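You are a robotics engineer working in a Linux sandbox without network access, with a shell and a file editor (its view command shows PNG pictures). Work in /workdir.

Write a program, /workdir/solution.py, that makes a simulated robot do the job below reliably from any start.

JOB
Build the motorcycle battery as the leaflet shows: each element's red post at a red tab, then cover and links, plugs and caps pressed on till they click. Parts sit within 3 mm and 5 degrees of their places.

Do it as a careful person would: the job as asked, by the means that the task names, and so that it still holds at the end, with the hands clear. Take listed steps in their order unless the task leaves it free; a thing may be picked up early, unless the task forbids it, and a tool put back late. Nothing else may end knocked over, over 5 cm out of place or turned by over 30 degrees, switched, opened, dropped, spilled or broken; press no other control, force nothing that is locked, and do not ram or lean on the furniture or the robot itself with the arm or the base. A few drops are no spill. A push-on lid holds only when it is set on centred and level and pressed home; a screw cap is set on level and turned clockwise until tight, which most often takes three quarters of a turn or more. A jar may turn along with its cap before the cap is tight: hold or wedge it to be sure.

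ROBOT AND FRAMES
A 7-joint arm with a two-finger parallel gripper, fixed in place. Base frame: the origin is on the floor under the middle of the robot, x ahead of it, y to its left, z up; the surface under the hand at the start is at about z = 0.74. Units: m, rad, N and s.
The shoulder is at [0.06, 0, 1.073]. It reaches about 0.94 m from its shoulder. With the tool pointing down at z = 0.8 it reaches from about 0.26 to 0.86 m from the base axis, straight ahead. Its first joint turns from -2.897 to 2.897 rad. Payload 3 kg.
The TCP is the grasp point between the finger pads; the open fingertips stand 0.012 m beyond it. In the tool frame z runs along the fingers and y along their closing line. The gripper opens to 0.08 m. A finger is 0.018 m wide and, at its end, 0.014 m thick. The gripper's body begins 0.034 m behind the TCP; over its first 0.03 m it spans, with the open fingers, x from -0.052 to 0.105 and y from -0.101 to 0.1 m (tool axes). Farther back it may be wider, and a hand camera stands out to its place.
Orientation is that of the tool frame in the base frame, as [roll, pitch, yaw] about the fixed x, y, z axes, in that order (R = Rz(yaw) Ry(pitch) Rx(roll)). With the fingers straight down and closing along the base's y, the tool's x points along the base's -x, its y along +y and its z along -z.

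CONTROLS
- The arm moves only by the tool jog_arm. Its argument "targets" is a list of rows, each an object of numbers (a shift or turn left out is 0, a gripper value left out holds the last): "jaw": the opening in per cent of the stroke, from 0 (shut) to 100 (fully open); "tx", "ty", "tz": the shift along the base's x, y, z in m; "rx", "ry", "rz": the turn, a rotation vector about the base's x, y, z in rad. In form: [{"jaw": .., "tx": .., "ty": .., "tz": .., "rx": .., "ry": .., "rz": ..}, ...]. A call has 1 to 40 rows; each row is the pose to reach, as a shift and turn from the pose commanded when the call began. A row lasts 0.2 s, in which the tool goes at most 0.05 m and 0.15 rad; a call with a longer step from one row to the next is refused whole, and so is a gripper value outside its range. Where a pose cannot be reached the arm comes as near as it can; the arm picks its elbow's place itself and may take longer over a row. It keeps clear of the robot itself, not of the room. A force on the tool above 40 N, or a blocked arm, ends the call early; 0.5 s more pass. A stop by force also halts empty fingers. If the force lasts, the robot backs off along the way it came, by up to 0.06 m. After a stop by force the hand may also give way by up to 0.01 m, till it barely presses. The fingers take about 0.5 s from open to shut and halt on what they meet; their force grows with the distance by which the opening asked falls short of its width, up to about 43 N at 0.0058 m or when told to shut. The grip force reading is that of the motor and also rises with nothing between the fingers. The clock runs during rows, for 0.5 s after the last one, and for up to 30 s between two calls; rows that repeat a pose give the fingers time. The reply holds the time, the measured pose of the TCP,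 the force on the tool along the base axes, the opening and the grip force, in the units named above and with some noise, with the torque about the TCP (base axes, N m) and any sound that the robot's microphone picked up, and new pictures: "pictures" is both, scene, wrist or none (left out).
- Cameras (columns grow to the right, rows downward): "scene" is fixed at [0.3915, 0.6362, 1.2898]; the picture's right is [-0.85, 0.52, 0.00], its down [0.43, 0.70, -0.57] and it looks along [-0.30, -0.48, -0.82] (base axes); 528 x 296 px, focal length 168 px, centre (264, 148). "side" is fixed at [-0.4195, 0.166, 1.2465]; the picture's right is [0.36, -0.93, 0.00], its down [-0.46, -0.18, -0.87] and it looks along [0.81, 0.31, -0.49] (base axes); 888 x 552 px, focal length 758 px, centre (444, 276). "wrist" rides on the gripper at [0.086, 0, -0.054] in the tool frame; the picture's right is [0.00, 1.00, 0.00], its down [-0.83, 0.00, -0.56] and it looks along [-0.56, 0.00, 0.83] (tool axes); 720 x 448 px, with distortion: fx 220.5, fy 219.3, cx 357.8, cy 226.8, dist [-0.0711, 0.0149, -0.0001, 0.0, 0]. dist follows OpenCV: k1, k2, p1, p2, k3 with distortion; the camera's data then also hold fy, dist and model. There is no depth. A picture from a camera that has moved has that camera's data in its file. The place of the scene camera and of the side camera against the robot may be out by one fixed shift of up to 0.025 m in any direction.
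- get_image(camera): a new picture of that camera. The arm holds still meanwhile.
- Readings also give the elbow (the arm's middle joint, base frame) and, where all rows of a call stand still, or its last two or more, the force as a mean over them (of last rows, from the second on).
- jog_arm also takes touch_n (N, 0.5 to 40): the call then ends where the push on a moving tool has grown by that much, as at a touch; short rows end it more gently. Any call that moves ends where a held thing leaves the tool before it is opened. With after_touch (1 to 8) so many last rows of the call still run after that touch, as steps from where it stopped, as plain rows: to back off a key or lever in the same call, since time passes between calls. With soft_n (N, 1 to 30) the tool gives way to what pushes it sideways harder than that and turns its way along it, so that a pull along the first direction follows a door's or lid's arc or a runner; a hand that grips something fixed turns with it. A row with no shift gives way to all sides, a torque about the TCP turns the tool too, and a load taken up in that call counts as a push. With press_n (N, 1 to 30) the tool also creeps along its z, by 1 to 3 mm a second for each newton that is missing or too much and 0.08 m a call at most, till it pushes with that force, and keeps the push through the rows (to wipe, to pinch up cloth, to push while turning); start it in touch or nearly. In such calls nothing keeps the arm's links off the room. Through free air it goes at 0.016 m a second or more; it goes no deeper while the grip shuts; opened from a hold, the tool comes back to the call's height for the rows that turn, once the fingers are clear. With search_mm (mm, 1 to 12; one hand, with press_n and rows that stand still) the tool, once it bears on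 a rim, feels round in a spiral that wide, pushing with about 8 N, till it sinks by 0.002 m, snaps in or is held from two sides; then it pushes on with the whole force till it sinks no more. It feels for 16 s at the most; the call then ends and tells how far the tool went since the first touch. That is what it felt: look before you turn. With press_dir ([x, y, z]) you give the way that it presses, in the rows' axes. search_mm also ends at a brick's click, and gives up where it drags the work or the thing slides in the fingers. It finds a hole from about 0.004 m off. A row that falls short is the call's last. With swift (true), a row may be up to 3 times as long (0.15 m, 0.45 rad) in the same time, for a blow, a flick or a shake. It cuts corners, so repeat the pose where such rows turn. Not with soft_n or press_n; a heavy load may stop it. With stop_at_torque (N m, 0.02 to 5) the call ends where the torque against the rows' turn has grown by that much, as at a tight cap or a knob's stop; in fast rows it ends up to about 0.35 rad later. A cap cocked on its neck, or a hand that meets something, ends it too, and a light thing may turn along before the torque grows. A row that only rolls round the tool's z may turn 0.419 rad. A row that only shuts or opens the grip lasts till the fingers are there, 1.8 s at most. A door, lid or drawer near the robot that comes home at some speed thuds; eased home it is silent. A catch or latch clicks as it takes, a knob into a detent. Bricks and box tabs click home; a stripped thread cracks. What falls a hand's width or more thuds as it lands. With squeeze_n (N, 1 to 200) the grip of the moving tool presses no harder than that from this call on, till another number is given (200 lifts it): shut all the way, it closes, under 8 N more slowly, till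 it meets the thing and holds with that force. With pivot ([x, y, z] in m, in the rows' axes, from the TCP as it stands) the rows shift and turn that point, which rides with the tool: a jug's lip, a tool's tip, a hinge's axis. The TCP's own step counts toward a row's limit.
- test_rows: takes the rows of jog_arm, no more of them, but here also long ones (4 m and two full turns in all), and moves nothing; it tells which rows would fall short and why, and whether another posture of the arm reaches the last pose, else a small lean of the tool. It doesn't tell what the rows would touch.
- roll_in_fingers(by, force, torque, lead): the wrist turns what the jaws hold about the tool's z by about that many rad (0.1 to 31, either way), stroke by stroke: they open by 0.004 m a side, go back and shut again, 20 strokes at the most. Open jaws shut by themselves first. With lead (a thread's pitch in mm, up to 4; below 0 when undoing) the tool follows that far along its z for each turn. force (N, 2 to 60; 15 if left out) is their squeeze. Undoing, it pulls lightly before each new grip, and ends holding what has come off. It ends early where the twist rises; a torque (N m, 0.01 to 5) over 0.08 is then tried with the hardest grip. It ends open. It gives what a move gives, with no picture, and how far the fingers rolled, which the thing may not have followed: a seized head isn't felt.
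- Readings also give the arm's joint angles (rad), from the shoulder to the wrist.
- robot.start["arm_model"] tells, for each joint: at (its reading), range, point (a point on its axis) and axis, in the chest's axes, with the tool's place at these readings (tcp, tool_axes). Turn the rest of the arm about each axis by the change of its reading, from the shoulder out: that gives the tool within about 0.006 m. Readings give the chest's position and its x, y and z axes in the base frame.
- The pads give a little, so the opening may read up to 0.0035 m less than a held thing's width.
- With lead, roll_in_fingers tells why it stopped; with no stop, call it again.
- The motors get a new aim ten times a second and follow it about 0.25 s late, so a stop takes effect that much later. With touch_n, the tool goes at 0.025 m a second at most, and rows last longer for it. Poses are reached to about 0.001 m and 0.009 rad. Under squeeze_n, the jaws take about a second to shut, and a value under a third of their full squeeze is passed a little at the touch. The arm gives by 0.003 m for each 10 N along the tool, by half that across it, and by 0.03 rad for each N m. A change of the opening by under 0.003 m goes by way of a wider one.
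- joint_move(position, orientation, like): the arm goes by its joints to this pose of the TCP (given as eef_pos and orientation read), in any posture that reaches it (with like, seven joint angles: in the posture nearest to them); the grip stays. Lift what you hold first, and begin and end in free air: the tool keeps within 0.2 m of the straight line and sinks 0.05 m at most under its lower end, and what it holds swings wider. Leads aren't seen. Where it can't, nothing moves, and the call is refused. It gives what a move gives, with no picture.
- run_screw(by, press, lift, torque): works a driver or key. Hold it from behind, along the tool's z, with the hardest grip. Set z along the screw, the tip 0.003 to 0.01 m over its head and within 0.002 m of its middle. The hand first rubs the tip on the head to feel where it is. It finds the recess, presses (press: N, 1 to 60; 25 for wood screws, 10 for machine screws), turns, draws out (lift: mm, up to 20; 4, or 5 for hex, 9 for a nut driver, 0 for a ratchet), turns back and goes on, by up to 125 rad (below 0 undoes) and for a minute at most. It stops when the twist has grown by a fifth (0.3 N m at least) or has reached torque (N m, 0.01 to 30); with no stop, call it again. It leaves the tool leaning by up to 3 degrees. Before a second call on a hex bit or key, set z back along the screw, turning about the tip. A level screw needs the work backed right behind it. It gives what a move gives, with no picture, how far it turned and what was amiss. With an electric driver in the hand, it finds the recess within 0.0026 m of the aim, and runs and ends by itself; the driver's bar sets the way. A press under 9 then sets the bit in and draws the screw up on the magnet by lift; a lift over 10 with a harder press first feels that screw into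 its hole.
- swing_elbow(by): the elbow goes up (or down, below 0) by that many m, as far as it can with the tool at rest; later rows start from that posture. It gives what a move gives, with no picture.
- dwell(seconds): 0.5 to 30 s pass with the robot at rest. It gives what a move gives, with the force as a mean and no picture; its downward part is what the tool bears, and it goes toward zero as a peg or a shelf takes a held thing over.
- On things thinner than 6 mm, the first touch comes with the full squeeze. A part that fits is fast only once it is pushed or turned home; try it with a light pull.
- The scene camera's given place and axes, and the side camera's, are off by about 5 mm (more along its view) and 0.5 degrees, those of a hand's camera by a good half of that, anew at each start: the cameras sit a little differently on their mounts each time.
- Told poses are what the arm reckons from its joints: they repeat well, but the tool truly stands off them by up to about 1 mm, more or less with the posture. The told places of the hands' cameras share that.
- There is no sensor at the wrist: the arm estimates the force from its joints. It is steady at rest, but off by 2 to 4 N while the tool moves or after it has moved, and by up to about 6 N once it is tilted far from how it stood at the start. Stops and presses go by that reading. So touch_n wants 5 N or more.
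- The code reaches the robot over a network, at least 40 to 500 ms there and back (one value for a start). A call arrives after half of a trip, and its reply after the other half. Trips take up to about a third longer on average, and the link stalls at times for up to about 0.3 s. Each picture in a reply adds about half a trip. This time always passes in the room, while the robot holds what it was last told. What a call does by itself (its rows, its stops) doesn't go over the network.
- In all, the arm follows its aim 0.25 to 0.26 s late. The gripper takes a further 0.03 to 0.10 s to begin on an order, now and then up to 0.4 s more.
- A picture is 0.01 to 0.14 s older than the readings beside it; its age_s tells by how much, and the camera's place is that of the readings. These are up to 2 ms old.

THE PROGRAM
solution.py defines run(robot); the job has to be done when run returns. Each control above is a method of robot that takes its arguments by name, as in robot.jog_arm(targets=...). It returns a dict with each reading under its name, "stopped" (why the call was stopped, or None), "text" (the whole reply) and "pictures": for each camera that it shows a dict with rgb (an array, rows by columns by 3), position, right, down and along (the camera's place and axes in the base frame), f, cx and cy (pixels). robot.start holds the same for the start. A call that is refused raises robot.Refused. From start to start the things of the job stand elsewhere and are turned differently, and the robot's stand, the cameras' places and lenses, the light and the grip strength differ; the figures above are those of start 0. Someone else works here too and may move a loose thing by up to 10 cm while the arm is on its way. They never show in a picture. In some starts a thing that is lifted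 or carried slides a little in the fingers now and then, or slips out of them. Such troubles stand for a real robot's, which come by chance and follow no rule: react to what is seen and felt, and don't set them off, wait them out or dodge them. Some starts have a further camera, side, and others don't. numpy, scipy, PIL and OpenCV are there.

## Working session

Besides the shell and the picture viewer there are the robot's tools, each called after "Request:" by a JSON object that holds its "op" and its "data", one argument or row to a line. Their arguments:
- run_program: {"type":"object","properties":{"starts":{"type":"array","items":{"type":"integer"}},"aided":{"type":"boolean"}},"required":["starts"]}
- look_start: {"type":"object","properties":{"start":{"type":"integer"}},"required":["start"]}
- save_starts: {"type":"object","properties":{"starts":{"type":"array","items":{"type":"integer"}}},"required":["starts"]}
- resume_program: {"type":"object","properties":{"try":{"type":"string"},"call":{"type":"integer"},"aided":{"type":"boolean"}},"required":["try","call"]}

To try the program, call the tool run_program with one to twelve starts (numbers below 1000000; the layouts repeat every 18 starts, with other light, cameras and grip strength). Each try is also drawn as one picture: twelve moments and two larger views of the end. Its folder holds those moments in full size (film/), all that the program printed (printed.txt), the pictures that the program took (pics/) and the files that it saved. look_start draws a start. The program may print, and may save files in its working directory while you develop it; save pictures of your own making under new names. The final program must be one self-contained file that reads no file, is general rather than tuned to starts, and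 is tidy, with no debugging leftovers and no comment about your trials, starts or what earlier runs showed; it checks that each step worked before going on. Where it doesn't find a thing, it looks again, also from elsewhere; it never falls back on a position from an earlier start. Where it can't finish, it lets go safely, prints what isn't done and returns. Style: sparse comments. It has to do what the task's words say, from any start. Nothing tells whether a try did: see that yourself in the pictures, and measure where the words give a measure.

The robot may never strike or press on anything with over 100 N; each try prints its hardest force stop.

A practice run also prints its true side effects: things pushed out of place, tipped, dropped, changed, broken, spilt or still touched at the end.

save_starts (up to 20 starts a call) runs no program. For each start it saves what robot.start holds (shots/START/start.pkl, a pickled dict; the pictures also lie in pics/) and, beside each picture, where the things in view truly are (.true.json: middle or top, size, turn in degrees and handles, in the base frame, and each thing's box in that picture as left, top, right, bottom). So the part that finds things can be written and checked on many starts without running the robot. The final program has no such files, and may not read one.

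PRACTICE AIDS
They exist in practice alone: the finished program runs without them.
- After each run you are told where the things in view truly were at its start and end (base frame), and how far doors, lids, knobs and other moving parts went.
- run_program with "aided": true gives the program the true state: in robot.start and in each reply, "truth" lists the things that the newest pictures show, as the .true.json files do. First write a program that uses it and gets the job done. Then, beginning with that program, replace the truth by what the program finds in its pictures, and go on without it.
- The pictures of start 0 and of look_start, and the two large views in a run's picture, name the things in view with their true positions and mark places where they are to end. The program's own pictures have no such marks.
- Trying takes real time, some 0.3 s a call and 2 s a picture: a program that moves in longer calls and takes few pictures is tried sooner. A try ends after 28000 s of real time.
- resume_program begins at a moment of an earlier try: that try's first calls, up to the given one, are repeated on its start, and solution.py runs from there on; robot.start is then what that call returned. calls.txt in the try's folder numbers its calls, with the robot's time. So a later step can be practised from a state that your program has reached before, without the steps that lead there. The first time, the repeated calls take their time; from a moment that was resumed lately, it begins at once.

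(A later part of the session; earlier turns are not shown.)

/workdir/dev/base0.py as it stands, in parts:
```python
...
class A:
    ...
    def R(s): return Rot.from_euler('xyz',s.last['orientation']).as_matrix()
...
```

```bash
cd /workdir; ls runs/003_start0 runs/003_start0/pics | head -70; head -40 runs/003_start0/printed.txt | cut -c1-1500; cat runs/003_start0/calls.txt | head -5
```

```text
runs/003_start0:
calls.txt
film
film.png
log.pkl
pics
printed.txt
solution.py

runs/003_start0/pics:
000_scene.json
000_scene.png
000_side.json
000_side.png
000_wrist.json
000_wrist.png
001_wrist.json
001_wrist.png
002_wrist.json
002_wrist.png
003_wrist.json
003_wrist.png
005_wrist.json
005_wrist.png
006_wrist.json
006_wrist.png
007_wrist.json
007_wrist.png
008_wrist.json
008_wrist.png
010_wrist.json
010_wrist.png
011_wrist.json
011_wrist.png
012_wrist.json
012_wrist.png
013_wrist.json
013_wrist.png
015_wrist.json
015_wrist.png
017_wrist.json
017_wrist.png
018_wrist.json
018_wrist.png
020_wrist.json
020_wrist.png
021_wrist.json
021_wrist.png
025_wrist.json
025_wrist.png
026_wrist.json
026_wrist.png
028_wrist.json
028_wrist.png
030_wrist.json
030_wrist.png
/workdir/runs/003_start0
dict_keys(['stopped', 'text', 'time', 'eef_pos', 'orientation', 'wrist_force', 'wrist_torque', 'width', 'grasp_force', 'joint angles', 'elbow', 'chest position', 'chest axes', 'truth', 'pictures', 'arm_model'])
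go [0.33 0.5  1.05] err mm [-0.3 -0.1 -0.4] rot [0.     0.0026 0.0022] F [0.5, -0.3, -0.4] w 0.0801 None t 3.2 real 3.3
time: 3.2
eef_pos: [0.3297, 0.4999, 1.0496]
orientation: [-3.139, 0.0, -1.573]
wrist_force: [0.5, -0.3, -0.4]
wrist_torque: [-0.01, 0.0, 0.19]
width: 0.0801
grasp_force: 0.0
joint angles: [1.206, 0.082, -0.133, 2.025, 0.01, 1.037, -0.501]
elbow: [0.108, 0.0961, 1.3811]
joints allow a turn about the tool's z of: [2.618, -3.142]
chest position: [0.0, -0.0, 1.0729]
chest axes: [[1.0, 0.0, 0.0], [0.0, 1.0, 0.0], [0.0, 0.0, 1.0]]
[{'name': 'cell element', 'centre': [-0.01, 0.44, 0.801], 'size': [0.028, 0.093, 0.113], 'yaw': 0.0, 'tilt': 0, 'foot_top_z': [0.745, 0.858]}, {'name': 'cell element', 'centre': [0.06, 0.44, 0.801], 'size': [0.028, 0.093, 0.113], 'yaw': 0.0, 'tilt': 0, 'foot_top_z': [0.745, 0.858]}, {'name': 'cell element', 'centre': [0.13, 0.44, 0.801], 'size': [0.028, 0.093, 0.113], 'yaw': 0.0, 'tilt': 0, 'foot_top_z': [0.745, 0.858]}, {'name': 'cell element', 'centre': [-0.01, 0.57, 0.801], 'size': [0.028, 0.093, 0.113], 'yaw': 0.0, 'tilt': 0, 'foot_top_z': [0.745, 0.858]}, {'name': 'cell element', 'centre': [0.06, 0.57, 0.801], 'size': [0.028, 0.093, 0.113], 'yaw': 0.0, 'tilt': 0, 'foot_top_z': [0.745, 0.858]}, {'name': 'cell element', 'centre': [0.13, 0.57, 0.801], 'size': [0.028, 0.093, 0.113], 'yaw': 0.0, 'tilt': 0, 'foot_top_z': [0.745, 0.858]}, {'name': 'motorcycle battery cover', 'centre': [0.604, 0.588, 0.753], 'size': [0.209, 0.109, 0.026], 'yaw': 4.0, 'tilt': 0, 'foot_top_z': [0.74, 0.766]}, {'name': 'cell link', 'centre': [0.496, 0.442, 0.751], 'size': [0.05, 0.017, 0.023], 'yaw': 105.0, 'tilt': 0, 'foot_top_z': [0.74, 0.763]}, {'name': 'cell link', 'centre': [0.549, 0.481, 0.751], 'size': [0.05, 0.017, 0.023], 'yaw': 80.0, 'tilt': 0,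 'foot_top_z': [0.74, 0.763]}, {'name': 'cell link', 'centre': [0.592, 0.464, 0.751], 'size': [0.05, 0.017, 0.023], 'yaw': -92.0, 'tilt': 0, 'foot_top_z': [0.74, 0.763]}, {'name': 'cell link', 'centre': [0.689, 0.485, 0.751], 'size': [0.05, 0.017, 0
go [0.24 0.62 0.99] err mm [0.5 0.1 0.7] rot [ 0.002  -0.0006  0.    ] F [2.1, 0.1, -0.5] w 0.0801 None t 5.0 real 2.2
go [0.34 0.62 0.99] err mm [ 0.   0.  -0.4] rot [ 0.002  -0.0015 -0.0003] F [1.2, 0.5, -0.5] w 0.0801 None t 6.4 real 2.0
go [0.44 0.62 0.99] err mm [ 0.  -0.1 -0.4] rot [-0.004   0.0015 -0.0033] F [0.9, 0.0, -0.9] w 0.0801 None t 7.8 real 2.1
go [0.44 0.6  0.9 ] err mm [-0.2 -0.5 -0.2] rot [ 0.002  -0.0015 -0.0023] F [0.4, 1.1, 0.5] w 0.0801 None t 9.3 real 2.1
go [0.34 0.6  0.9 ] err mm [0.3 0.3 0.8] rot [-0.     -0.0015  0.0067] F [1.3, 0.3, -1.4] w 0.0801 None t 10.7 real 1.9
go [0.24 0.6  0.9 ] err mm [-0.2  0.4 -0.2] rot [-0.     -0.0034 -0.0009] F [1.1, 0.4, -1.3] w 0.0801 None t 12.1 real 2.0
go [0.32 0.55 0.95] err mm [ 0.  -0.5  0. ] rot [-0.      0.0016 -0.0038] F [-1.0, 0.9, -0.7] w 0.0801 None t 13.5 real 2.4
go [0.32 0.58 0.87] err mm [0.2 0.3 0.1] rot [-0.      0.0016 -0.0038] F [0.4, -0.8, -0.3] w 0.0801 None t 14.8 real 1.9
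go [0.32 0.5  0.87] err mm [-0.3  0.5  0.5] rot [0.     0.0016 0.0032] F [-0.8, 2.2, -1.1] w 0.0801 None t 16.2 real 2.1
go [0.32 0.5  0.9 ] err mm [-0.1  0.  -0.4] rot [-0.0036  0.004  -0.0016] F [0.1, 0.4, -1.2] w 0.0801 None t 19.4 real 3.1
go [0.42 0.5  0.87] err mm [ 0.4 -0.3 -0.2] rot [ 0.0036 -0.004   0.0036] F [0.3, 1.2, 0.1] w 0.0801 None t 20.8 real 2.4
go [0.6  0.55 0.9 ] err mm [-0.8 -0.4 -0.2] rot [-0.0004 -0.002   0.0016] F [0.8, 0.1, -0.7] w 0.0801 None t 22.6 real 1.0
go [0.62  0.588 0.8  ] err mm [-3.3 -5.6 11.3] rot [-0.0006  0.005  -0.0056] F [0.5, 0.6, 1.4] w 0.0801 None t 24.1 real 2.5
go [0.6 0.6 0.8] err mm [ 0.5 -3.6  2.1] rot [0.0003 0.0036 0.1942] F [-0.2, -0.1, -1.1] w 0.0801 None t 26.8 real 3.2
go [0.6  0.52 0.79] err mm [ 0.3 -0.8 -0.1] rot [-0.003   0.0016  0.0032] F [1.0, -0.5, -0.8] w 0.0801 None t 28.5 real 2.4
go [0.59  0.464 0.79 ] err mm [-0.7  0.8 -0.1] rot [-0.     -0.0006  0.0032] F [0.7, 0.6, -0.9] w 0.0801 None t 29.7 real 1.9
go [0.59  0.464 0.9  ] err mm [0.4 0.1 0. ] rot [-0.     -0.0006  0.0032] F [2.0, 1.0, -1.4] w 0.0801 None t 31.1 real 0.8
go [0.36 0.33 0.9 ] err mm [-0.4  0.2 -0.5] rot [ 0.002   0.0004 -0.0048] F [0.8, 0.0, -1.1] w 0.0801 None t 33.3 real 1.1
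go [0.36 0.33 0.8 ] err mm [ 0.1 -0.1 -0.2] rot [-0.002  -0.0016 -0.0058] F [0.1, 0.3, -0.4] w 0.0801 None t 34.6 real 2.5
go [0.3  0.33 0.79] err mm [-0.1 -0.3  0.8] rot [-0.002   0.0006  0.0032] F [0.2, 0.1, -1.0] w 0.0801 None t 35.8 real 1.9
go [0.3  0.33 0.93] err mm [ 0.2 -0.4 -0.3] rot [-0.002   0.0006  0.0032] F [0.6, 0.1, 1.4] w 0.0801 None t 37.4 real 0.9
go [0.13 0.44 0.89] err mm [-0.2  0.4 -0.2] rot [ 0.002   0.0016 -0.0018] F [1.6, -1.4, -1.9] w 0.0801 None t 39.4 real 2.0
go [0.13 0.44 0.89] err mm [0.8 0.3 0. ] rot [ 0.0036  0.005  -0.002 ] F [-0.7, 0.3, -1.2] w 0.0801 None t 42.5 real 3.0
time: 42.5
1 3.2 s jog_arm
2 5.0 s jog_arm
3 6.4 s jog_arm
4 7.8 s jog_arm
5 9.3 s jog_arm
```

```bash
cd /workdir; cat > dev/rect.py <<'E'
import numpy as np,cv2,pickle
def proj(c,P):
    q=(np.asarray(P,float)-c['position'])@np.array([c['right'],c['down'],c['along']]).T
    x=q[...,0]/q[...,2];y=q[...,1]/q[...,2]; r2=x*x+y*y
    k1,k2,p1,p2,k3=c.get('dist',np.zeros(5))
    g=1+r2*(k1+r2*(k2+r2*k3))
    xd=x*g+2*p1*x*y+p2*(r2+2*x*x); yd=y*g+p1*(r2+2*y*y)+2*p2*x*y
    uv=np.stack([c['f']*xd+c['cx'],c.get('fy',c['f'])*yd+c['cy']],-1)
    uv[q[...,2]<=0]=-1e4
    return uv
def rect(c,o,ex,ey,w,h,res):
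    u,v=np.meshgrid(np.arange(int(w/res))*res,np.arange(int(h/res))*res)
    P=np.array(o)+u[...,None]*np.array(ex)+v[...,None]*np.array(ey)
    m=proj(c,P).astype(np.float32)
    return cv2.remap(c['rgb'],m[...,0],m[...,1],cv2.INTER_CUBIC)
def sv(n,im): cv2.imwrite('/workdir/pics/'+n+'.png',np.ascontiguousarray(im[...,::-1]))
def load(run): return [l for l in pickle.load(open(f'/workdir/runs/{run}/log.pkl','rb')) if l.get('pictures')]
E
python3 -c "
import sys; sys.path.insert(0,'dev')
from rect import *
L=load('003_start0')
ims=[l['pictures']['wrist']['rgb'] for l in L]
print(len(ims))
sv('a',np.vstack([np.hstack(ims[i:i+2]) for i in (1,3,5)]))
"
```

```text
20
```

View /workdir/pics/a.png

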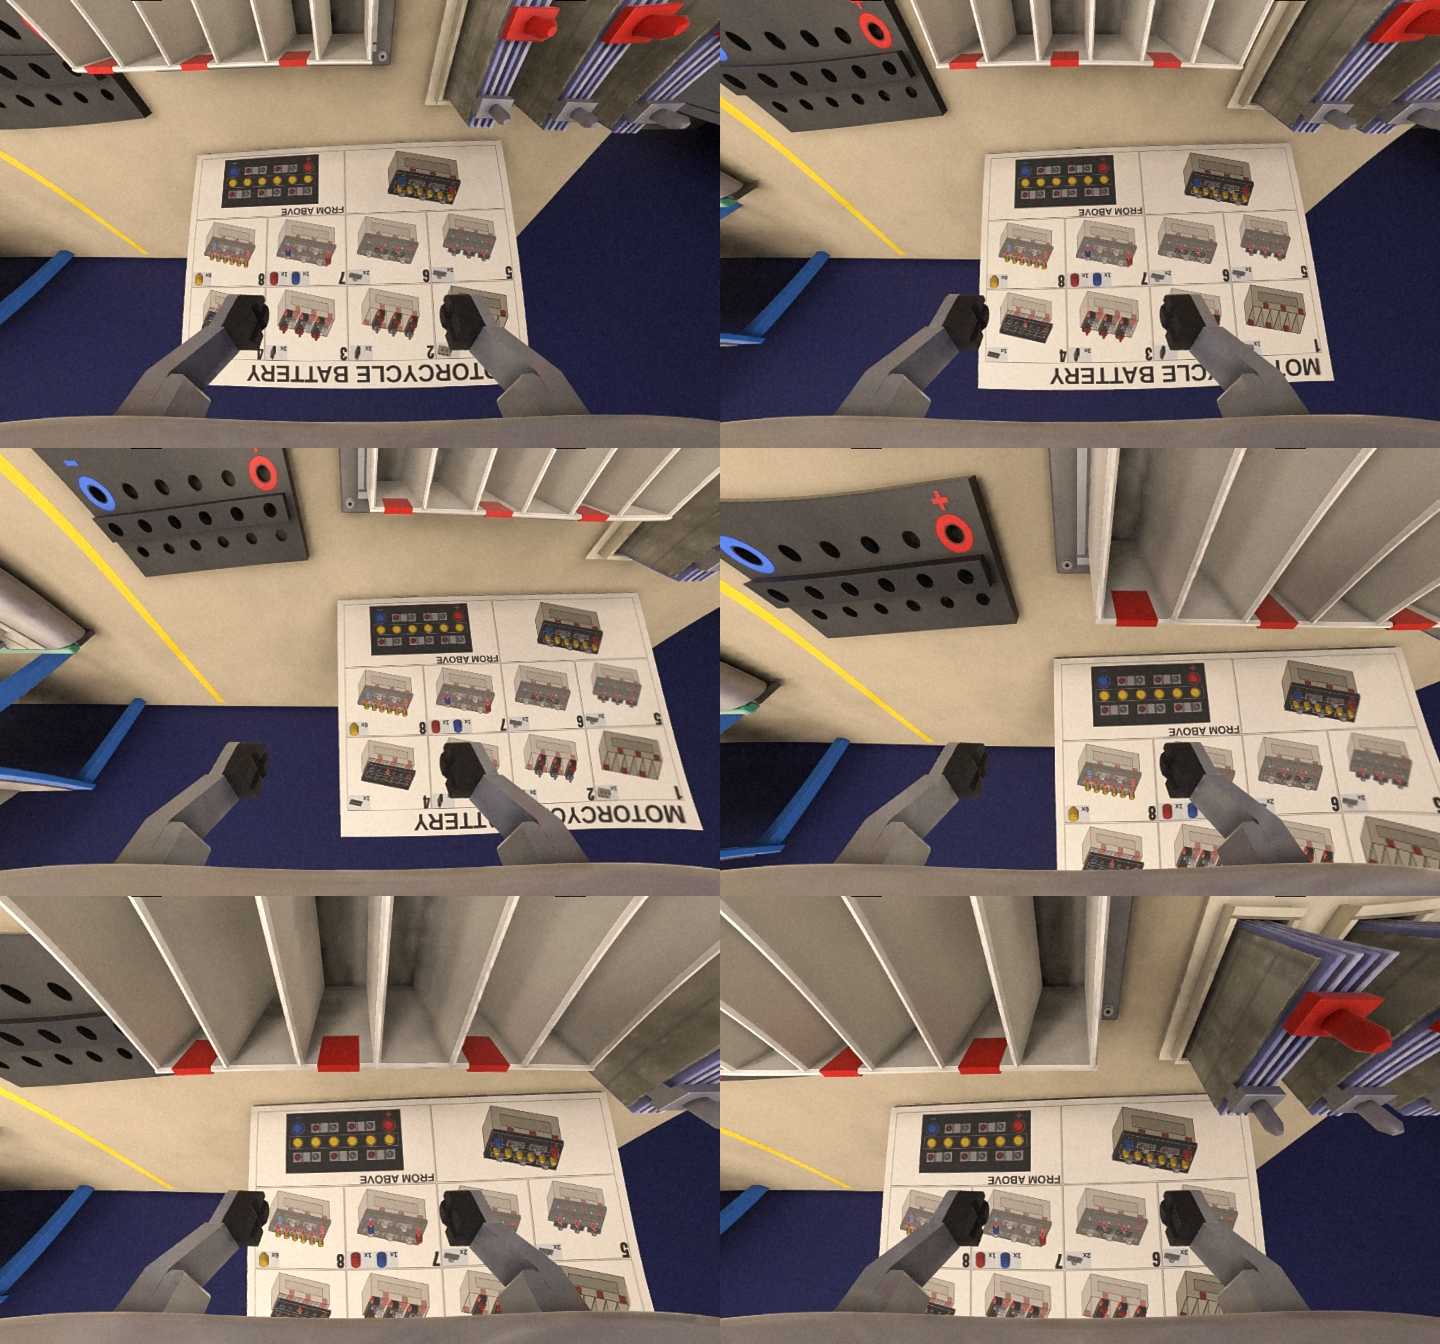

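```bash
cd /workdir; python3 -c "
import sys; sys.path.insert(0,'dev')
from rect import *
im=cv2.imread('shots/15/pics/000_side.png')[...,::-1]
src=np.float32([[45,135],[318,97],[400,300],[130,385]])
a=cv2.warpPerspective(im,cv2.getPerspectiveTransform(src,np.float32([[0,0],[1000,0],[1000,780],[0,780]])),(1000,780),flags=cv2.INTER_CUBIC)
L=load('003_start0')
im=L[5]['pictures']['wrist']['rgb'][::-1,::-1]
b=cv2.resize(im[30:270,100:480],(1000,632),interpolation=cv2.INTER_CUBIC)
sv('a',np.vstack([a,b]))
ims=[l['pictures']['wrist']['rgb'] for l in L]
sv('b',np.vstack([np.hstack([ims[i],ims[j]]) for i,j in ((9,10),(12,13),(14,15))]))
sv('c',np.vstack([np.hstack([ims[i],ims[j]]) for i,j in ((16,17),(18,19))]))
"
```

```text
(no output)
```

View /workdir/pics/a.png

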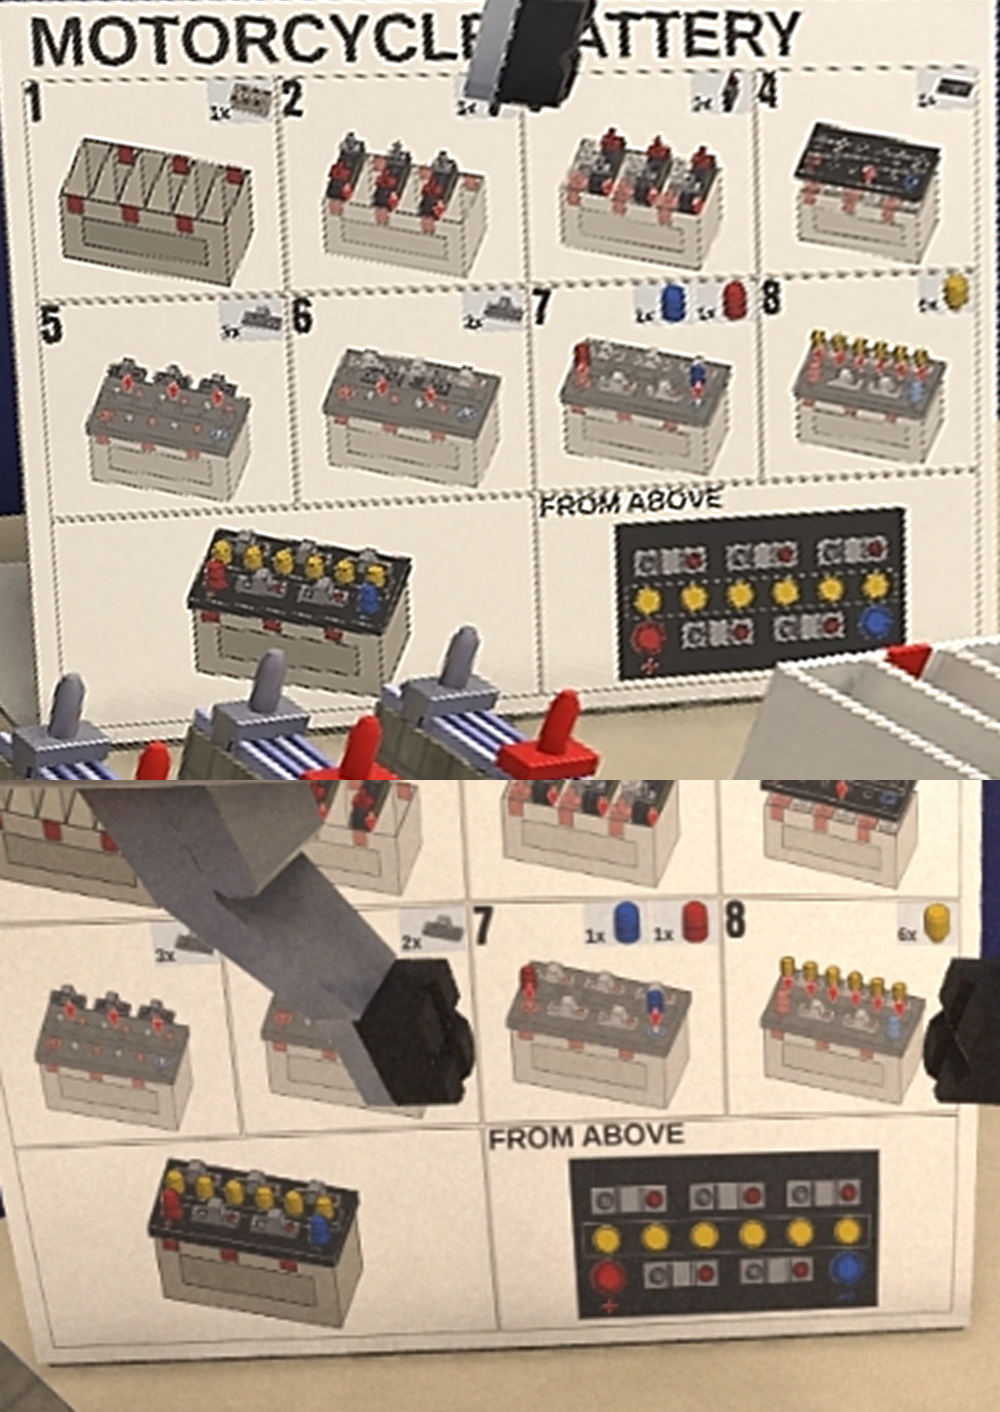

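View /workdir/pics/b.png

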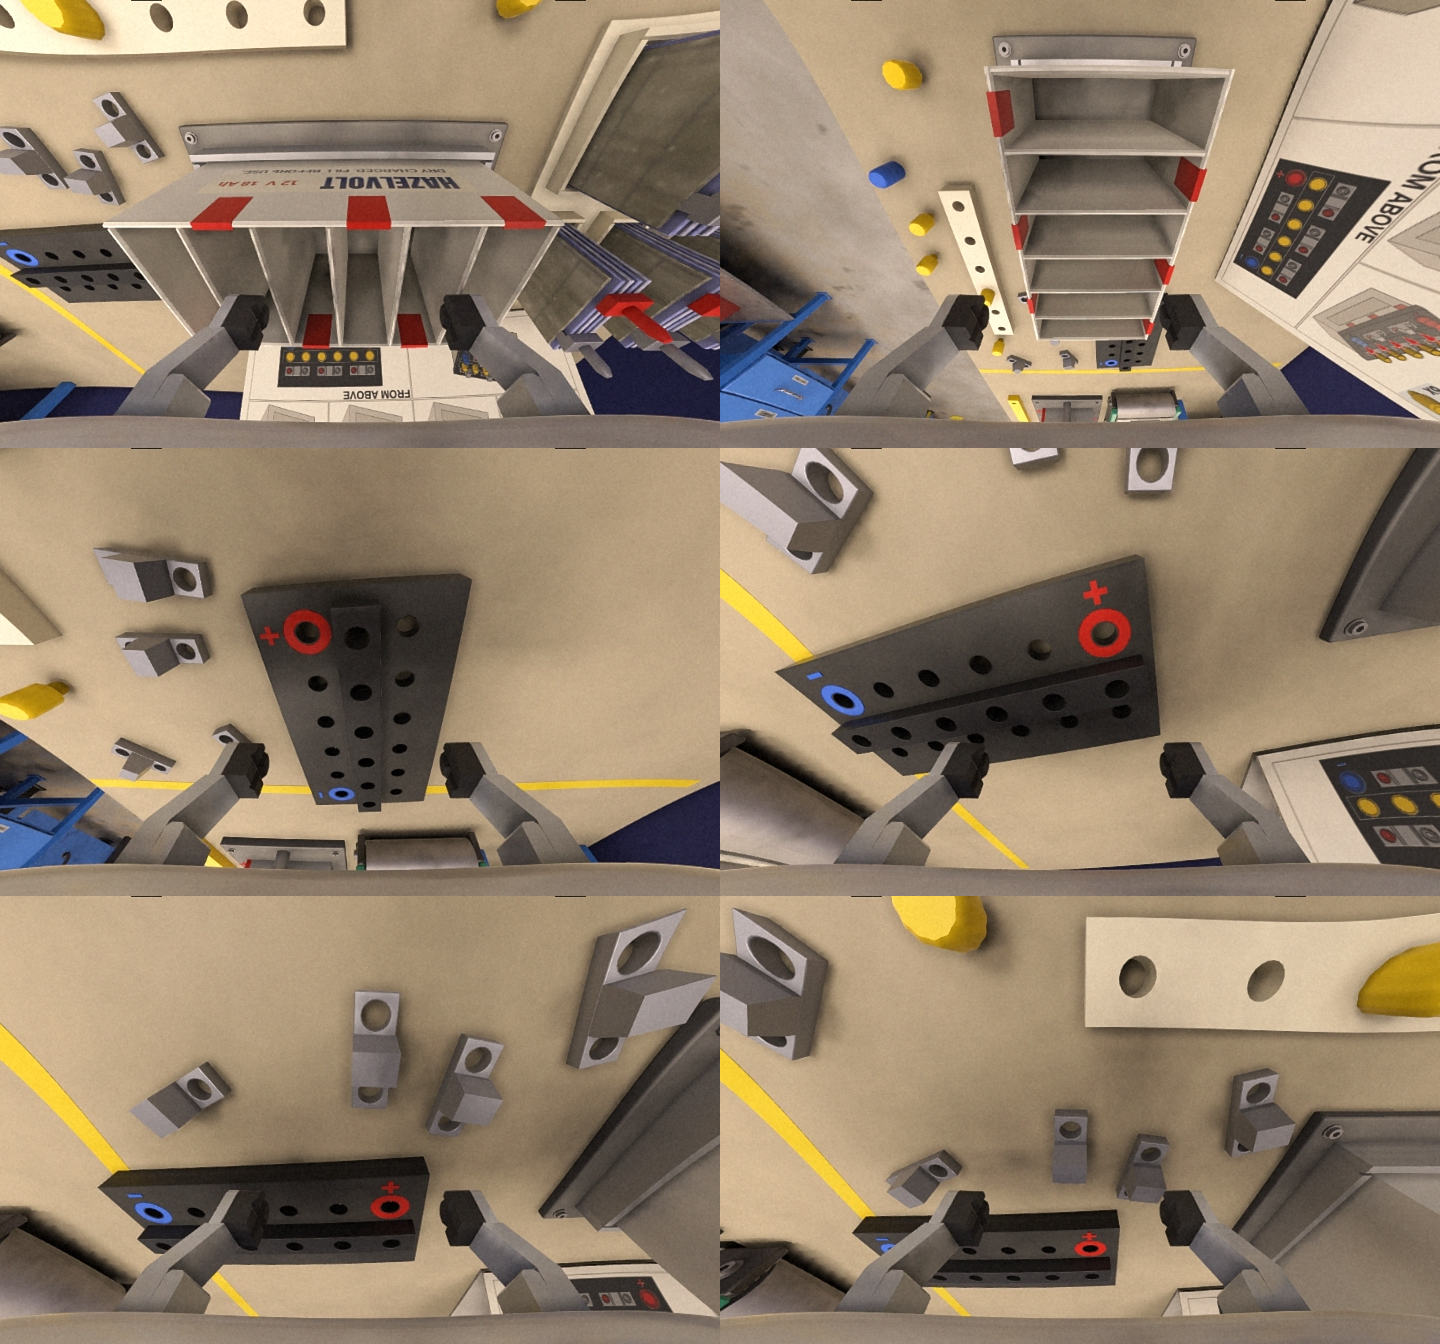

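View /workdir/pics/c.png

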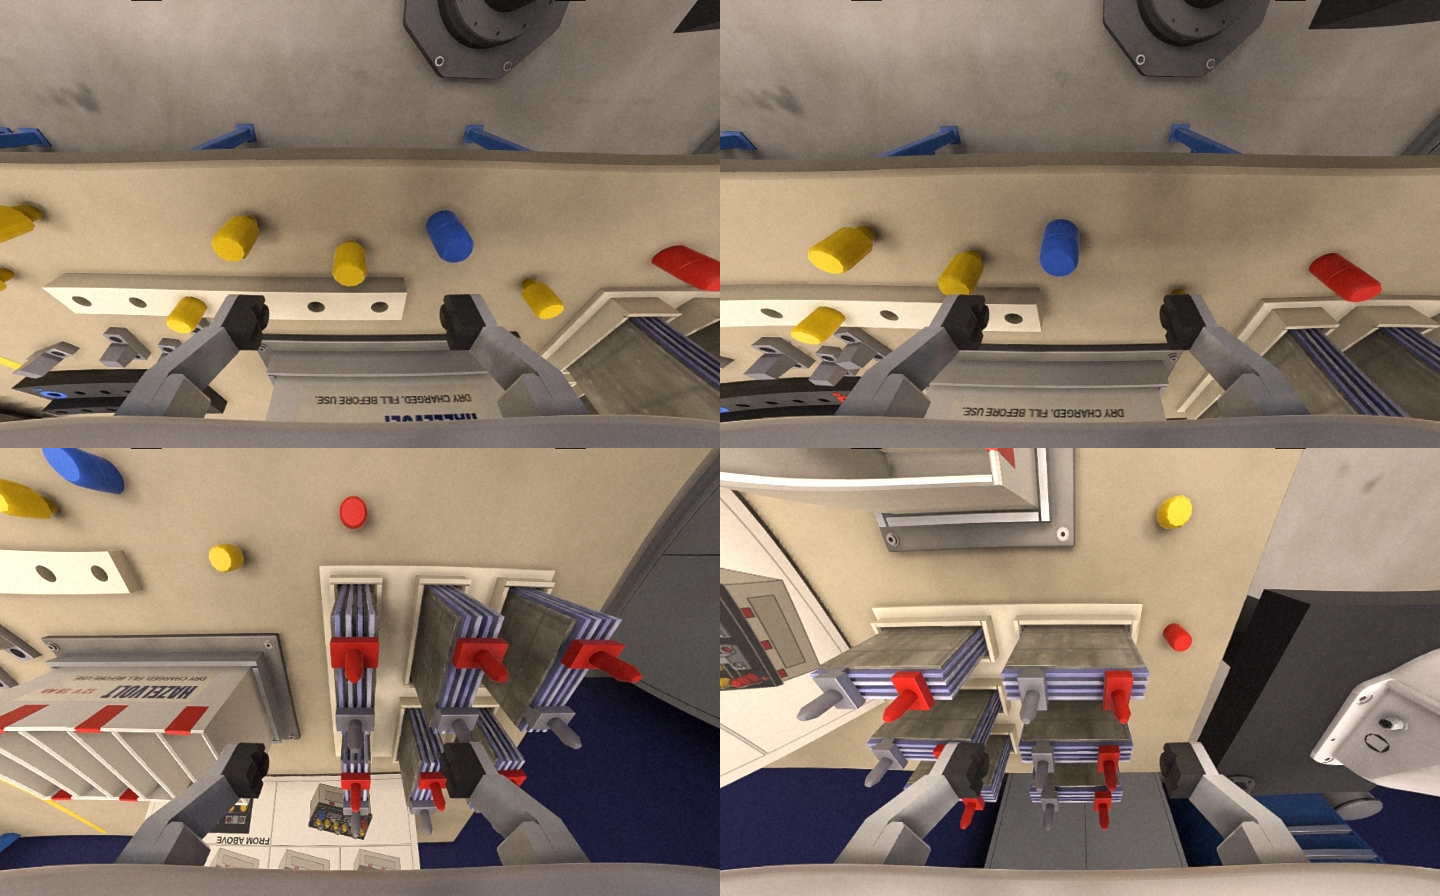

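```bash
cd /workdir; cat >> dev/rect.py <<'E'
def ray(c,uv):
    uv=np.asarray(uv,float)
    xd=(uv[...,0]-c['cx'])/c['f']; yd=(uv[...,1]-c['cy'])/c.get('fy',c['f'])
    k1,k2,p1,p2,k3=c.get('dist',np.zeros(5)); x,y=xd,yd
    for _ in range(30):
        r2=x*x+y*y; g=1+r2*(k1+r2*(k2+r2*k3))
        x,y=(xd-2*p1*x*y-p2*(r2+2*x*x))/g,(yd-p1*(r2+2*y*y)-2*p2*x*y)/g
    d=x[...,None]*c['right']+y[...,None]*c['down']+c['along']
    return d/np.linalg.norm(d,axis=-1,keepdims=True)
def tri(obs):
    A=np.zeros((3,3));b=np.zeros(3)
    for c,uv in obs:
        d=ray(c,uv);M=np.eye(3)-np.outer(d,d);A+=M;b+=M@c['position']
    P=np.linalg.solve(A,b)
    return P.round(4),[np.round(np.linalg.norm(proj(c,P[None])[0]-uv),1) for c,uv in obs]
def onz(c,uv,z):
    d=ray(c,uv); return c['position']+d*((z-c['position'][2])/d[...,2])[...,None]
E
python3 -c "
import sys; sys.path.insert(0,'dev')
from rect import *
L=load('003_start0'); C=[l['pictures']['wrist'] for l in L]
print('case fl',tri([(C[9],(564,222)),(C[10],(264,67))]))
print('case fr',tri([(C[9],(103,224)),(C[10],(316,339))]))
print('case bl',tri([(C[6],(376,172)),(C[10],(514,69))]))
print('case br',tri([(C[4],(372,178)),(C[10],(434,338))]))
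print('plate',tri([(C[9],(505,122)),(C[10],(273,35))]),tri([(C[18],(279,185)),(C[19],(356,97))]))
print('red tip',tri([(C[18],(354,229)),(C[19],(406,270))]))
print('grey tip',tri([(C[18],(356,302)),(C[19],(306,270))]))
print('strap',tri([(C[18],(332,195)),(C[19],(412,225))]),tri([(C[18],(379,195)),(C[19],(410,254))]))
print('ring',tri([(C[12],(307,184)),(C[13],(384,184)),(C[14],(390,310))]))
print('ring',tri([(C[12],(341,346)),(C[13],(122,252)),(C[14],(154,316))]))
print('rib',tri([(C[12],(356,189)),(C[13],(397,241))]))
print('cap',tri([(C[16],(457,247)),(C[17],(339,261))]))
print('cap',tri([(C[18],(353,64)),(C[19],(462,191))]))
z=lambda i,x,y,w,h,s=4: cv2.resize(C[i]['rgb'][y:y+h,x:x+w],None,fx=s,fy=s,interpolation=cv2.INTER_CUBIC)
g=lambda im:(255*(im/255.)**0.5).astype(np.uint8)
sv('a',np.vstack([np.hstack([g(z(12,200,280,120,90)),z(17,200,210,170,90)]),np.hstack([z(18,320,175,120,140),z(19,270,170,170,140)]),np.hstack([z(14,330,80,120,140),z(14,550,20,170,140)])]))
"
```

```text
case fl (array([0.2281, 0.4622, 0.8486]), [np.float64(2.5), np.float64(2.6)])
case fr (array([0.4292, 0.4612, 0.8507]), [np.float64(2.8), np.float64(1.1)])
case bl (array([0.2276, 0.5742, 0.8297]), [np.float64(3.1), np.float64(3.8)])
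case br (array([0.4327, 0.5684, 0.8461]), [np.float64(5.9), np.float64(3.2)])
plate (array([0.2031, 0.437 , 0.7429]), [np.float64(2.6), np.float64(2.7)]) (array([0.2072, 0.44  , 0.744 ]), [np.float64(0.5), np.float64(0.6)])
red tip (array([0.1309, 0.4128, 0.8596]), [np.float64(1.1), np.float64(1.0)])
grey tip (array([0.1305, 0.4672, 0.8595]), [np.float64(0.0), np.float64(0.0)])
strap (array([0.1436, 0.4066, 0.8351]), [np.float64(0.1), np.float64(0.1)]) (array([0.1189, 0.4054, 0.8348]), [np.float64(2.6), np.float64(2.2)])
ring (array([0.5782, 0.5549, 0.7582]), [np.float64(3.5), np.float64(2.3), np.float64(2.1)])
ring (array([0.7435, 0.566 , 0.7601]), [np.float64(0.5), np.float64(1.1), np.float64(0.3)])
rib (array([0.5759, 0.5812, 0.768 ]), [np.float64(3.0), np.float64(2.9)])
cap (array([0.3081, 0.3143, 0.7684]), [np.float64(0.3), np.float64(0.4)])
cap (array([0.1328, 0.3425, 0.7611]), [np.float64(0.8), np.float64(0.6)])
```

View /workdir/pics/a.png

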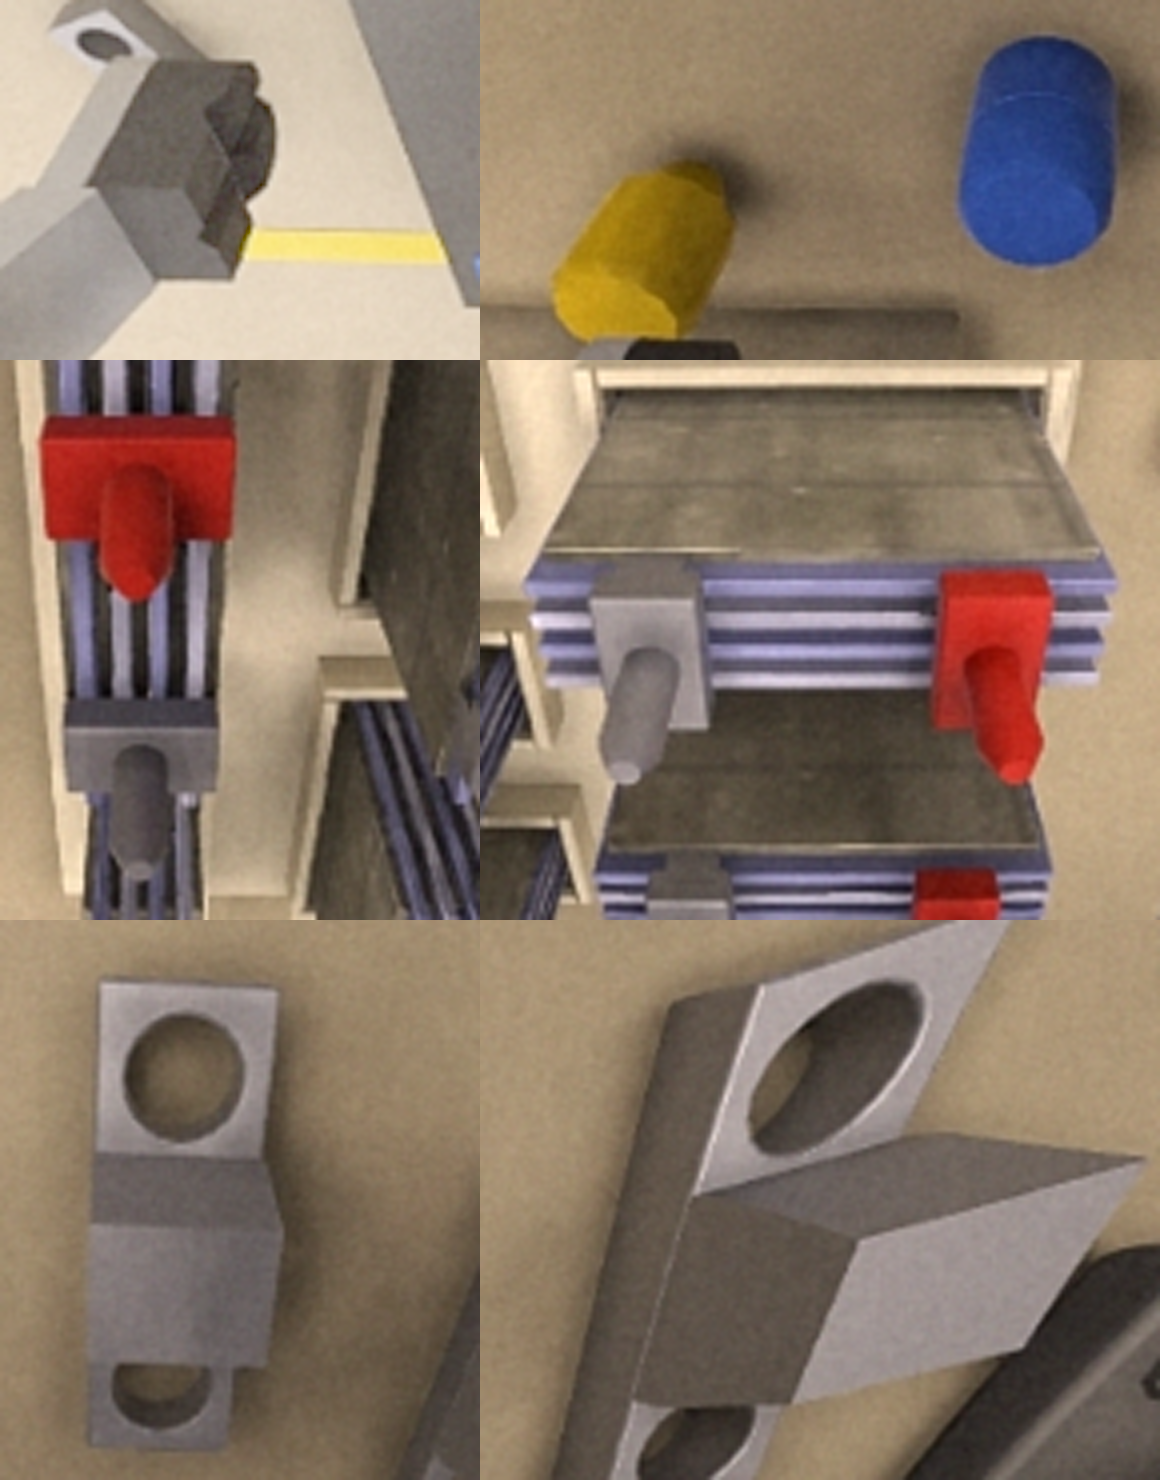

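```bash
cd /workdir; python3 -c "
import sys; sys.path.insert(0,'dev')
from rect import *
from scipy.spatial.transform import Rotation as Rot
np.set_printoptions(suppress=True,precision=4,linewidth=200)
def show(l):
    c=l['pictures']['wrist'];R=Rot.from_euler('xyz',l['orientation']).as_matrix()
    Rc=np.array([c['right'],c['down'],c['along']]).T
    print(R.T@(c['position']-l['eef_pos']),Rot.from_matrix(R.T@Rc).as_euler('ZXY',degrees=True),c['age_s'],c['f'],c['fy'],c['cx'],c['cy'],c['dist'],c['rgb'].shape)
for l in load('003_start0')[:8]: show(l)
for s in range(18): show(pickle.load(open(f'shots/{s}/start.pkl','rb')))
for s in range(18):
    st=pickle.load(open(f'shots/{s}/start.pkl','rb'))
    print(s,st['orientation'],st['chest position'],[(k,c['position'],c['f'],c['rgb'].shape[:2]) for k,c in st['pictures'].items() if k!='wrist'])
"
```

```text
[ 0.0872  0.0009 -0.0546] [ 90.0049 -34.2083   0.0126] 0.038 220.5 219.3 357.8 226.8 [-0.0711  0.0149 -0.0001  0.      0.    ] (448, 720, 3)
[ 0.0872  0.0007 -0.0548] [ 89.8741 -34.2588  -0.142 ] 0.044 220.5 219.3 357.8 226.8 [-0.0711  0.0149 -0.0001  0.      0.    ] (448, 720, 3)
[ 0.0871  0.0007 -0.0545] [ 89.8793 -34.2829  -0.1458] 0.04 220.5 219.3 357.8 226.8 [-0.0711  0.0149 -0.0001  0.      0.    ] (448, 720, 3)
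[ 0.087   0.0009 -0.0551] [ 89.9757 -34.2083  -0.0971] 0.022 220.5 219.3 357.8 226.8 [-0.0711  0.0149 -0.0001  0.      0.    ] (448, 720, 3)
[ 0.0871  0.0006 -0.055 ] [ 90.0006 -34.2406  -0.0187] 0.027 220.5 219.3 357.8 226.8 [-0.0711  0.0149 -0.0001  0.      0.    ] (448, 720, 3)
[ 0.0872  0.0007 -0.0549] [ 89.9352 -34.2583  -0.104 ] 0.022 220.5 219.3 357.8 226.8 [-0.0711  0.0149 -0.0001  0.      0.    ] (448, 720, 3)
[ 0.0871  0.0008 -0.055 ] [ 89.8846 -34.2667  -0.1298] 0.027 220.5 219.3 357.8 226.8 [-0.0711  0.0149 -0.0001  0.      0.    ] (448, 720, 3)
[ 0.0872  0.0012 -0.0547] [ 90.0004 -34.2554  -0.0819] 0.023 220.5 219.3 357.8 226.8 [-0.0711  0.0149 -0.0001  0.      0.    ] (448, 720, 3)
[ 0.087  -0.001  -0.0545] [ 90.0867 -34.2907   0.0713] 0.046 220.5 219.3 357.8 226.8 [-0.0711  0.0149 -0.0001  0.      0.    ] (448, 720, 3)
[ 0.0861 -0.0015 -0.0545] [ 89.971  -34.0556   0.0605] 0.085 220.5 219.3 357.8 226.8 [-0.0711  0.0149 -0.0001  0.      0.    ] (448, 720, 3)
[ 0.0879  0.     -0.0547] [ 89.8975 -34.1888  -0.0627] 0.086 220.5 219.3 357.8 226.8 [-0.0711  0.0149 -0.0001  0.      0.    ] (448, 720, 3)
[ 0.0846  0.0002 -0.0546] [ 90.1131 -34.1462   0.0194] 0.051 220.5 219.3 357.8 226.8 [-0.0711  0.0149 -0.0001  0.      0.    ] (448, 720, 3)
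[ 0.0854 -0.0015 -0.0548] [ 90.0872 -34.278    0.1117] 0.087 220.5 219.3 357.8 226.8 [-0.0711  0.0149 -0.0001  0.      0.    ] (448, 720, 3)
[ 0.0865 -0.0012 -0.0548] [ 90.0341 -34.1588   0.0264] 0.034 220.5 219.3 357.8 226.8 [-0.0711  0.0149 -0.0001  0.      0.    ] (448, 720, 3)
[ 0.0865  0.0012 -0.0547] [ 90.0136 -34.1508   0.0082] 0.032 220.5 219.3 357.8 226.8 [-0.0711  0.0149 -0.0001  0.      0.    ] (448, 720, 3)
[ 0.0863  0.0016 -0.0546] [ 89.9483 -34.1334  -0.0303] 0.031 220.5 219.3 357.8 226.8 [-0.0711  0.0149 -0.0001  0.      0.    ] (448, 720, 3)
[ 0.0852  0.0004 -0.0546] [ 89.9392 -34.278   -0.0789] 0.105 220.5 219.3 357.8 226.8 [-0.0711  0.0149 -0.0001  0.      0.    ] (448, 720, 3)
[ 0.0845 -0.0005 -0.0548] [ 90.1512 -34.1793   0.1799] 0.102 220.5 219.3 357.8 226.8 [-0.0711  0.0149 -0.0001  0.      0.    ] (448, 720, 3)
[ 0.0874  0.0003 -0.0548] [ 90.0481 -34.1461   0.1082] 0.042 220.5 219.3 357.8 226.8 [-0.0711  0.0149 -0.0001  0.      0.    ] (448, 720, 3)
[ 0.0861 -0.0013 -0.0548] [ 89.8669 -34.1363  -0.09  ] 0.051 220.5 219.3 357.8 226.8 [-0.0711  0.0149 -0.0001  0.      0.    ] (448, 720, 3)
[ 0.0875  0.001  -0.0548] [ 89.95   -34.2748   0.0114] 0.02 220.5 219.3 357.8 226.8 [-0.0711  0.0149 -0.0001  0.      0.    ] (448, 720, 3)
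[ 0.0858  0.001  -0.0544] [ 90.0128 -34.1603  -0.0068] 0.026 220.5 219.3 357.8 226.8 [-0.0711  0.0149 -0.0001  0.      0.    ] (448, 720, 3)
[ 0.0863 -0.0016 -0.0545] [ 89.9642 -34.1908  -0.0998] 0.021 220.5 219.3 357.8 226.8 [-0.0711  0.0149 -0.0001  0.      0.    ] (448, 720, 3)
[ 0.0871 -0.001  -0.0539] [ 89.8973 -34.3365  -0.1602] 0.018 220.5 219.3 357.8 226.8 [-0.0711  0.0149 -0.0001  0.      0.    ] (448, 720, 3)
[ 0.0854 -0.001  -0.0547] [ 89.9873 -34.1346  -0.154 ] 0.05 220.5 219.3 357.8 226.8 [-0.0711  0.0149 -0.0001  0.      0.    ] (448, 720, 3)
[ 0.087  -0.0009 -0.0545] [ 90.1028 -34.1795  -0.0321] 0.048 220.5 219.3 357.8 226.8 [-0.0711  0.0149 -0.0001  0.      0.    ] (448, 720, 3)
0 [3.142, 0.0, 3.142] [0.0, -0.0, 1.0729] [('scene', array([0.3915, 0.6362, 1.2898]), 168.4, (296, 528)), ('side', array([-0.4195,  0.166 ,  1.2465]), 758.3, (552, 888))]
1 [3.14, 0.0, -3.14] [0.0, -0.0001, 1.0728] [('scene', array([ 0.2375, -0.6328,  1.4589]), 237.3, (296, 528)), ('side', array([ 0.5346, -1.1535,  1.189 ]), 758.3, (552, 888))]
2 [-3.141, 0.002, -3.14] [-0.0002, 0.0003, 1.073] [('scene', array([ 0.0656, -0.6271,  1.3064]), 203.2, (296, 528)), ('side', array([-0.2318,  0.4398,  1.2384]), 714.6, (552, 888))]
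3 [-3.142, 0.0, 3.142] [0.0001, 0.0, 1.0729] [('scene', array([0.3983, 0.6528, 1.445 ]), 158.7, (296, 528)), ('side', array([ 0.9293, -0.1775,  1.1031]), 745.5, (552, 888))]
4 [-3.142, 0.0, 3.141] [0.0001, -0.0001, 1.0731] [('scene', array([0.3952, 0.6364, 1.4487]), 236.4, (296, 528)), ('side', array([ 0.731 , -0.6715,  1.0925]), 733.0, (552, 888))]
5 [3.141, 0.0, -3.142] [0.0, -0.0001, 1.073] [('scene', array([0.2184, 0.4982, 1.4449]), 193.7, (296, 528)), ('side', array([ 0.7778, -0.3083,  1.2335]), 725.7, (552, 888))]
6 [-3.141, 0.002, 3.142] [-0.0, 0.0, 1.073] [('scene', array([0.2277, 0.6446, 1.4469]), 177.7, (296, 528)), ('side', array([1.1727, 0.3055, 1.2466]), 623.6, (552, 888))]
7 [3.141, 0.0, -3.142] [0.0, 0.0001, 1.0732] [('scene', array([0.0649, 0.4836, 1.2958]), 232.8, (296, 528)), ('side', array([-0.1306,  0.6294,  1.1154]), 740.5, (552, 888))]
8 [3.141, 0.0, 3.142] [-0.0, -0.0001, 1.0732] [('scene', array([ 0.0485, -0.6259,  1.4587]), 176.4, (296, 528)), ('side', array([ 1.0831, -0.5221,  1.0701]), 654.1, (552, 888))]
9 [-3.141, 0.0, 3.141] [-0.0001, 0.0001, 1.0729] [('scene', array([0.3896, 0.6388, 1.2892]), 168.9, (296, 528)), ('side', array([ 1.0363, -0.1207,  1.0747]), 758.3, (552, 888))]
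10 [-3.14, 0.0, -3.138] [0.0, 0.0001, 1.0729] [('scene', array([0.3967, 0.6345, 1.4501]), 193.6, (296, 528)), ('side', array([1.5862, 0.3724, 1.1433]), 758.3, (552, 888))]
11 [3.142, 0.002, -3.14] [-0.0001, 0.0, 1.0729] [('scene', array([ 0.3986, -0.472 ,  1.3077]), 186.8, (296, 528)), ('side', array([1.1644, 0.1904, 1.2749]), 581.8, (552, 888))]
12 [-3.141, 0.0, 3.142] [0.0001, -0.0001, 1.0732] [('scene', array([0.4034, 0.6534, 1.4452]), 158.7, (296, 528)), ('side', array([1.1248, 0.3848, 1.2483]), 591.7, (552, 888))]
13 [-3.142, 0.002, -3.14] [-0.0001, 0.0001, 1.0731] [('scene', array([0.3952, 0.6337, 1.4504]), 217.7, (296, 528)), ('side', array([ 0.4672, -0.7056,  1.2767]), 737.7, (552, 888))]
14 [3.14, -0.002, -3.14] [-0.0, 0.0001, 1.0729] [('scene', array([0.2221, 0.4982, 1.445 ]), 169.0, (296, 528)), ('side', array([1.1287, 0.1221, 1.2803]), 606.4, (552, 888))]
15 [-3.14, 0.0, -3.14] [-0.0001, 0.0002, 1.0731] [('scene', array([0.2282, 0.6386, 1.4491]), 231.6, (296, 528)), ('side', array([-0.2533,  0.3596,  1.1956]), 758.3, (552, 888))]
16 [-3.14, 0.002, -3.14] [-0.0, -0.0001, 1.0729] [('scene', array([ 0.4166, -0.6343,  1.4567]), 189.5, (296, 528)), ('side', array([ 0.614 , -0.5229,  1.1997]), 711.8, (552, 888))]
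17 [-3.141, 0.0, -3.141] [-0.0001, 0.0001, 1.0729] [('scene', array([0.2151, 0.637 , 1.4484]), 224.2, (296, 528)), ('side', array([-0.4679,  0.4521,  1.1963]), 692.8, (552, 888))]
```

```bash
cd /workdir; python3 -c "
import cv2,numpy as np
ims=[cv2.resize(cv2.imread(f'shots/{s}/pics/000_wrist.png'),(480,299),interpolation=cv2.INTER_AREA) for s in range(6,18)]
cv2.imwrite('pics/a.png',np.vstack([np.hstack(ims[i:i+3]) for i in (0,3,6,9)]))
"
```

```text
(no output)
```

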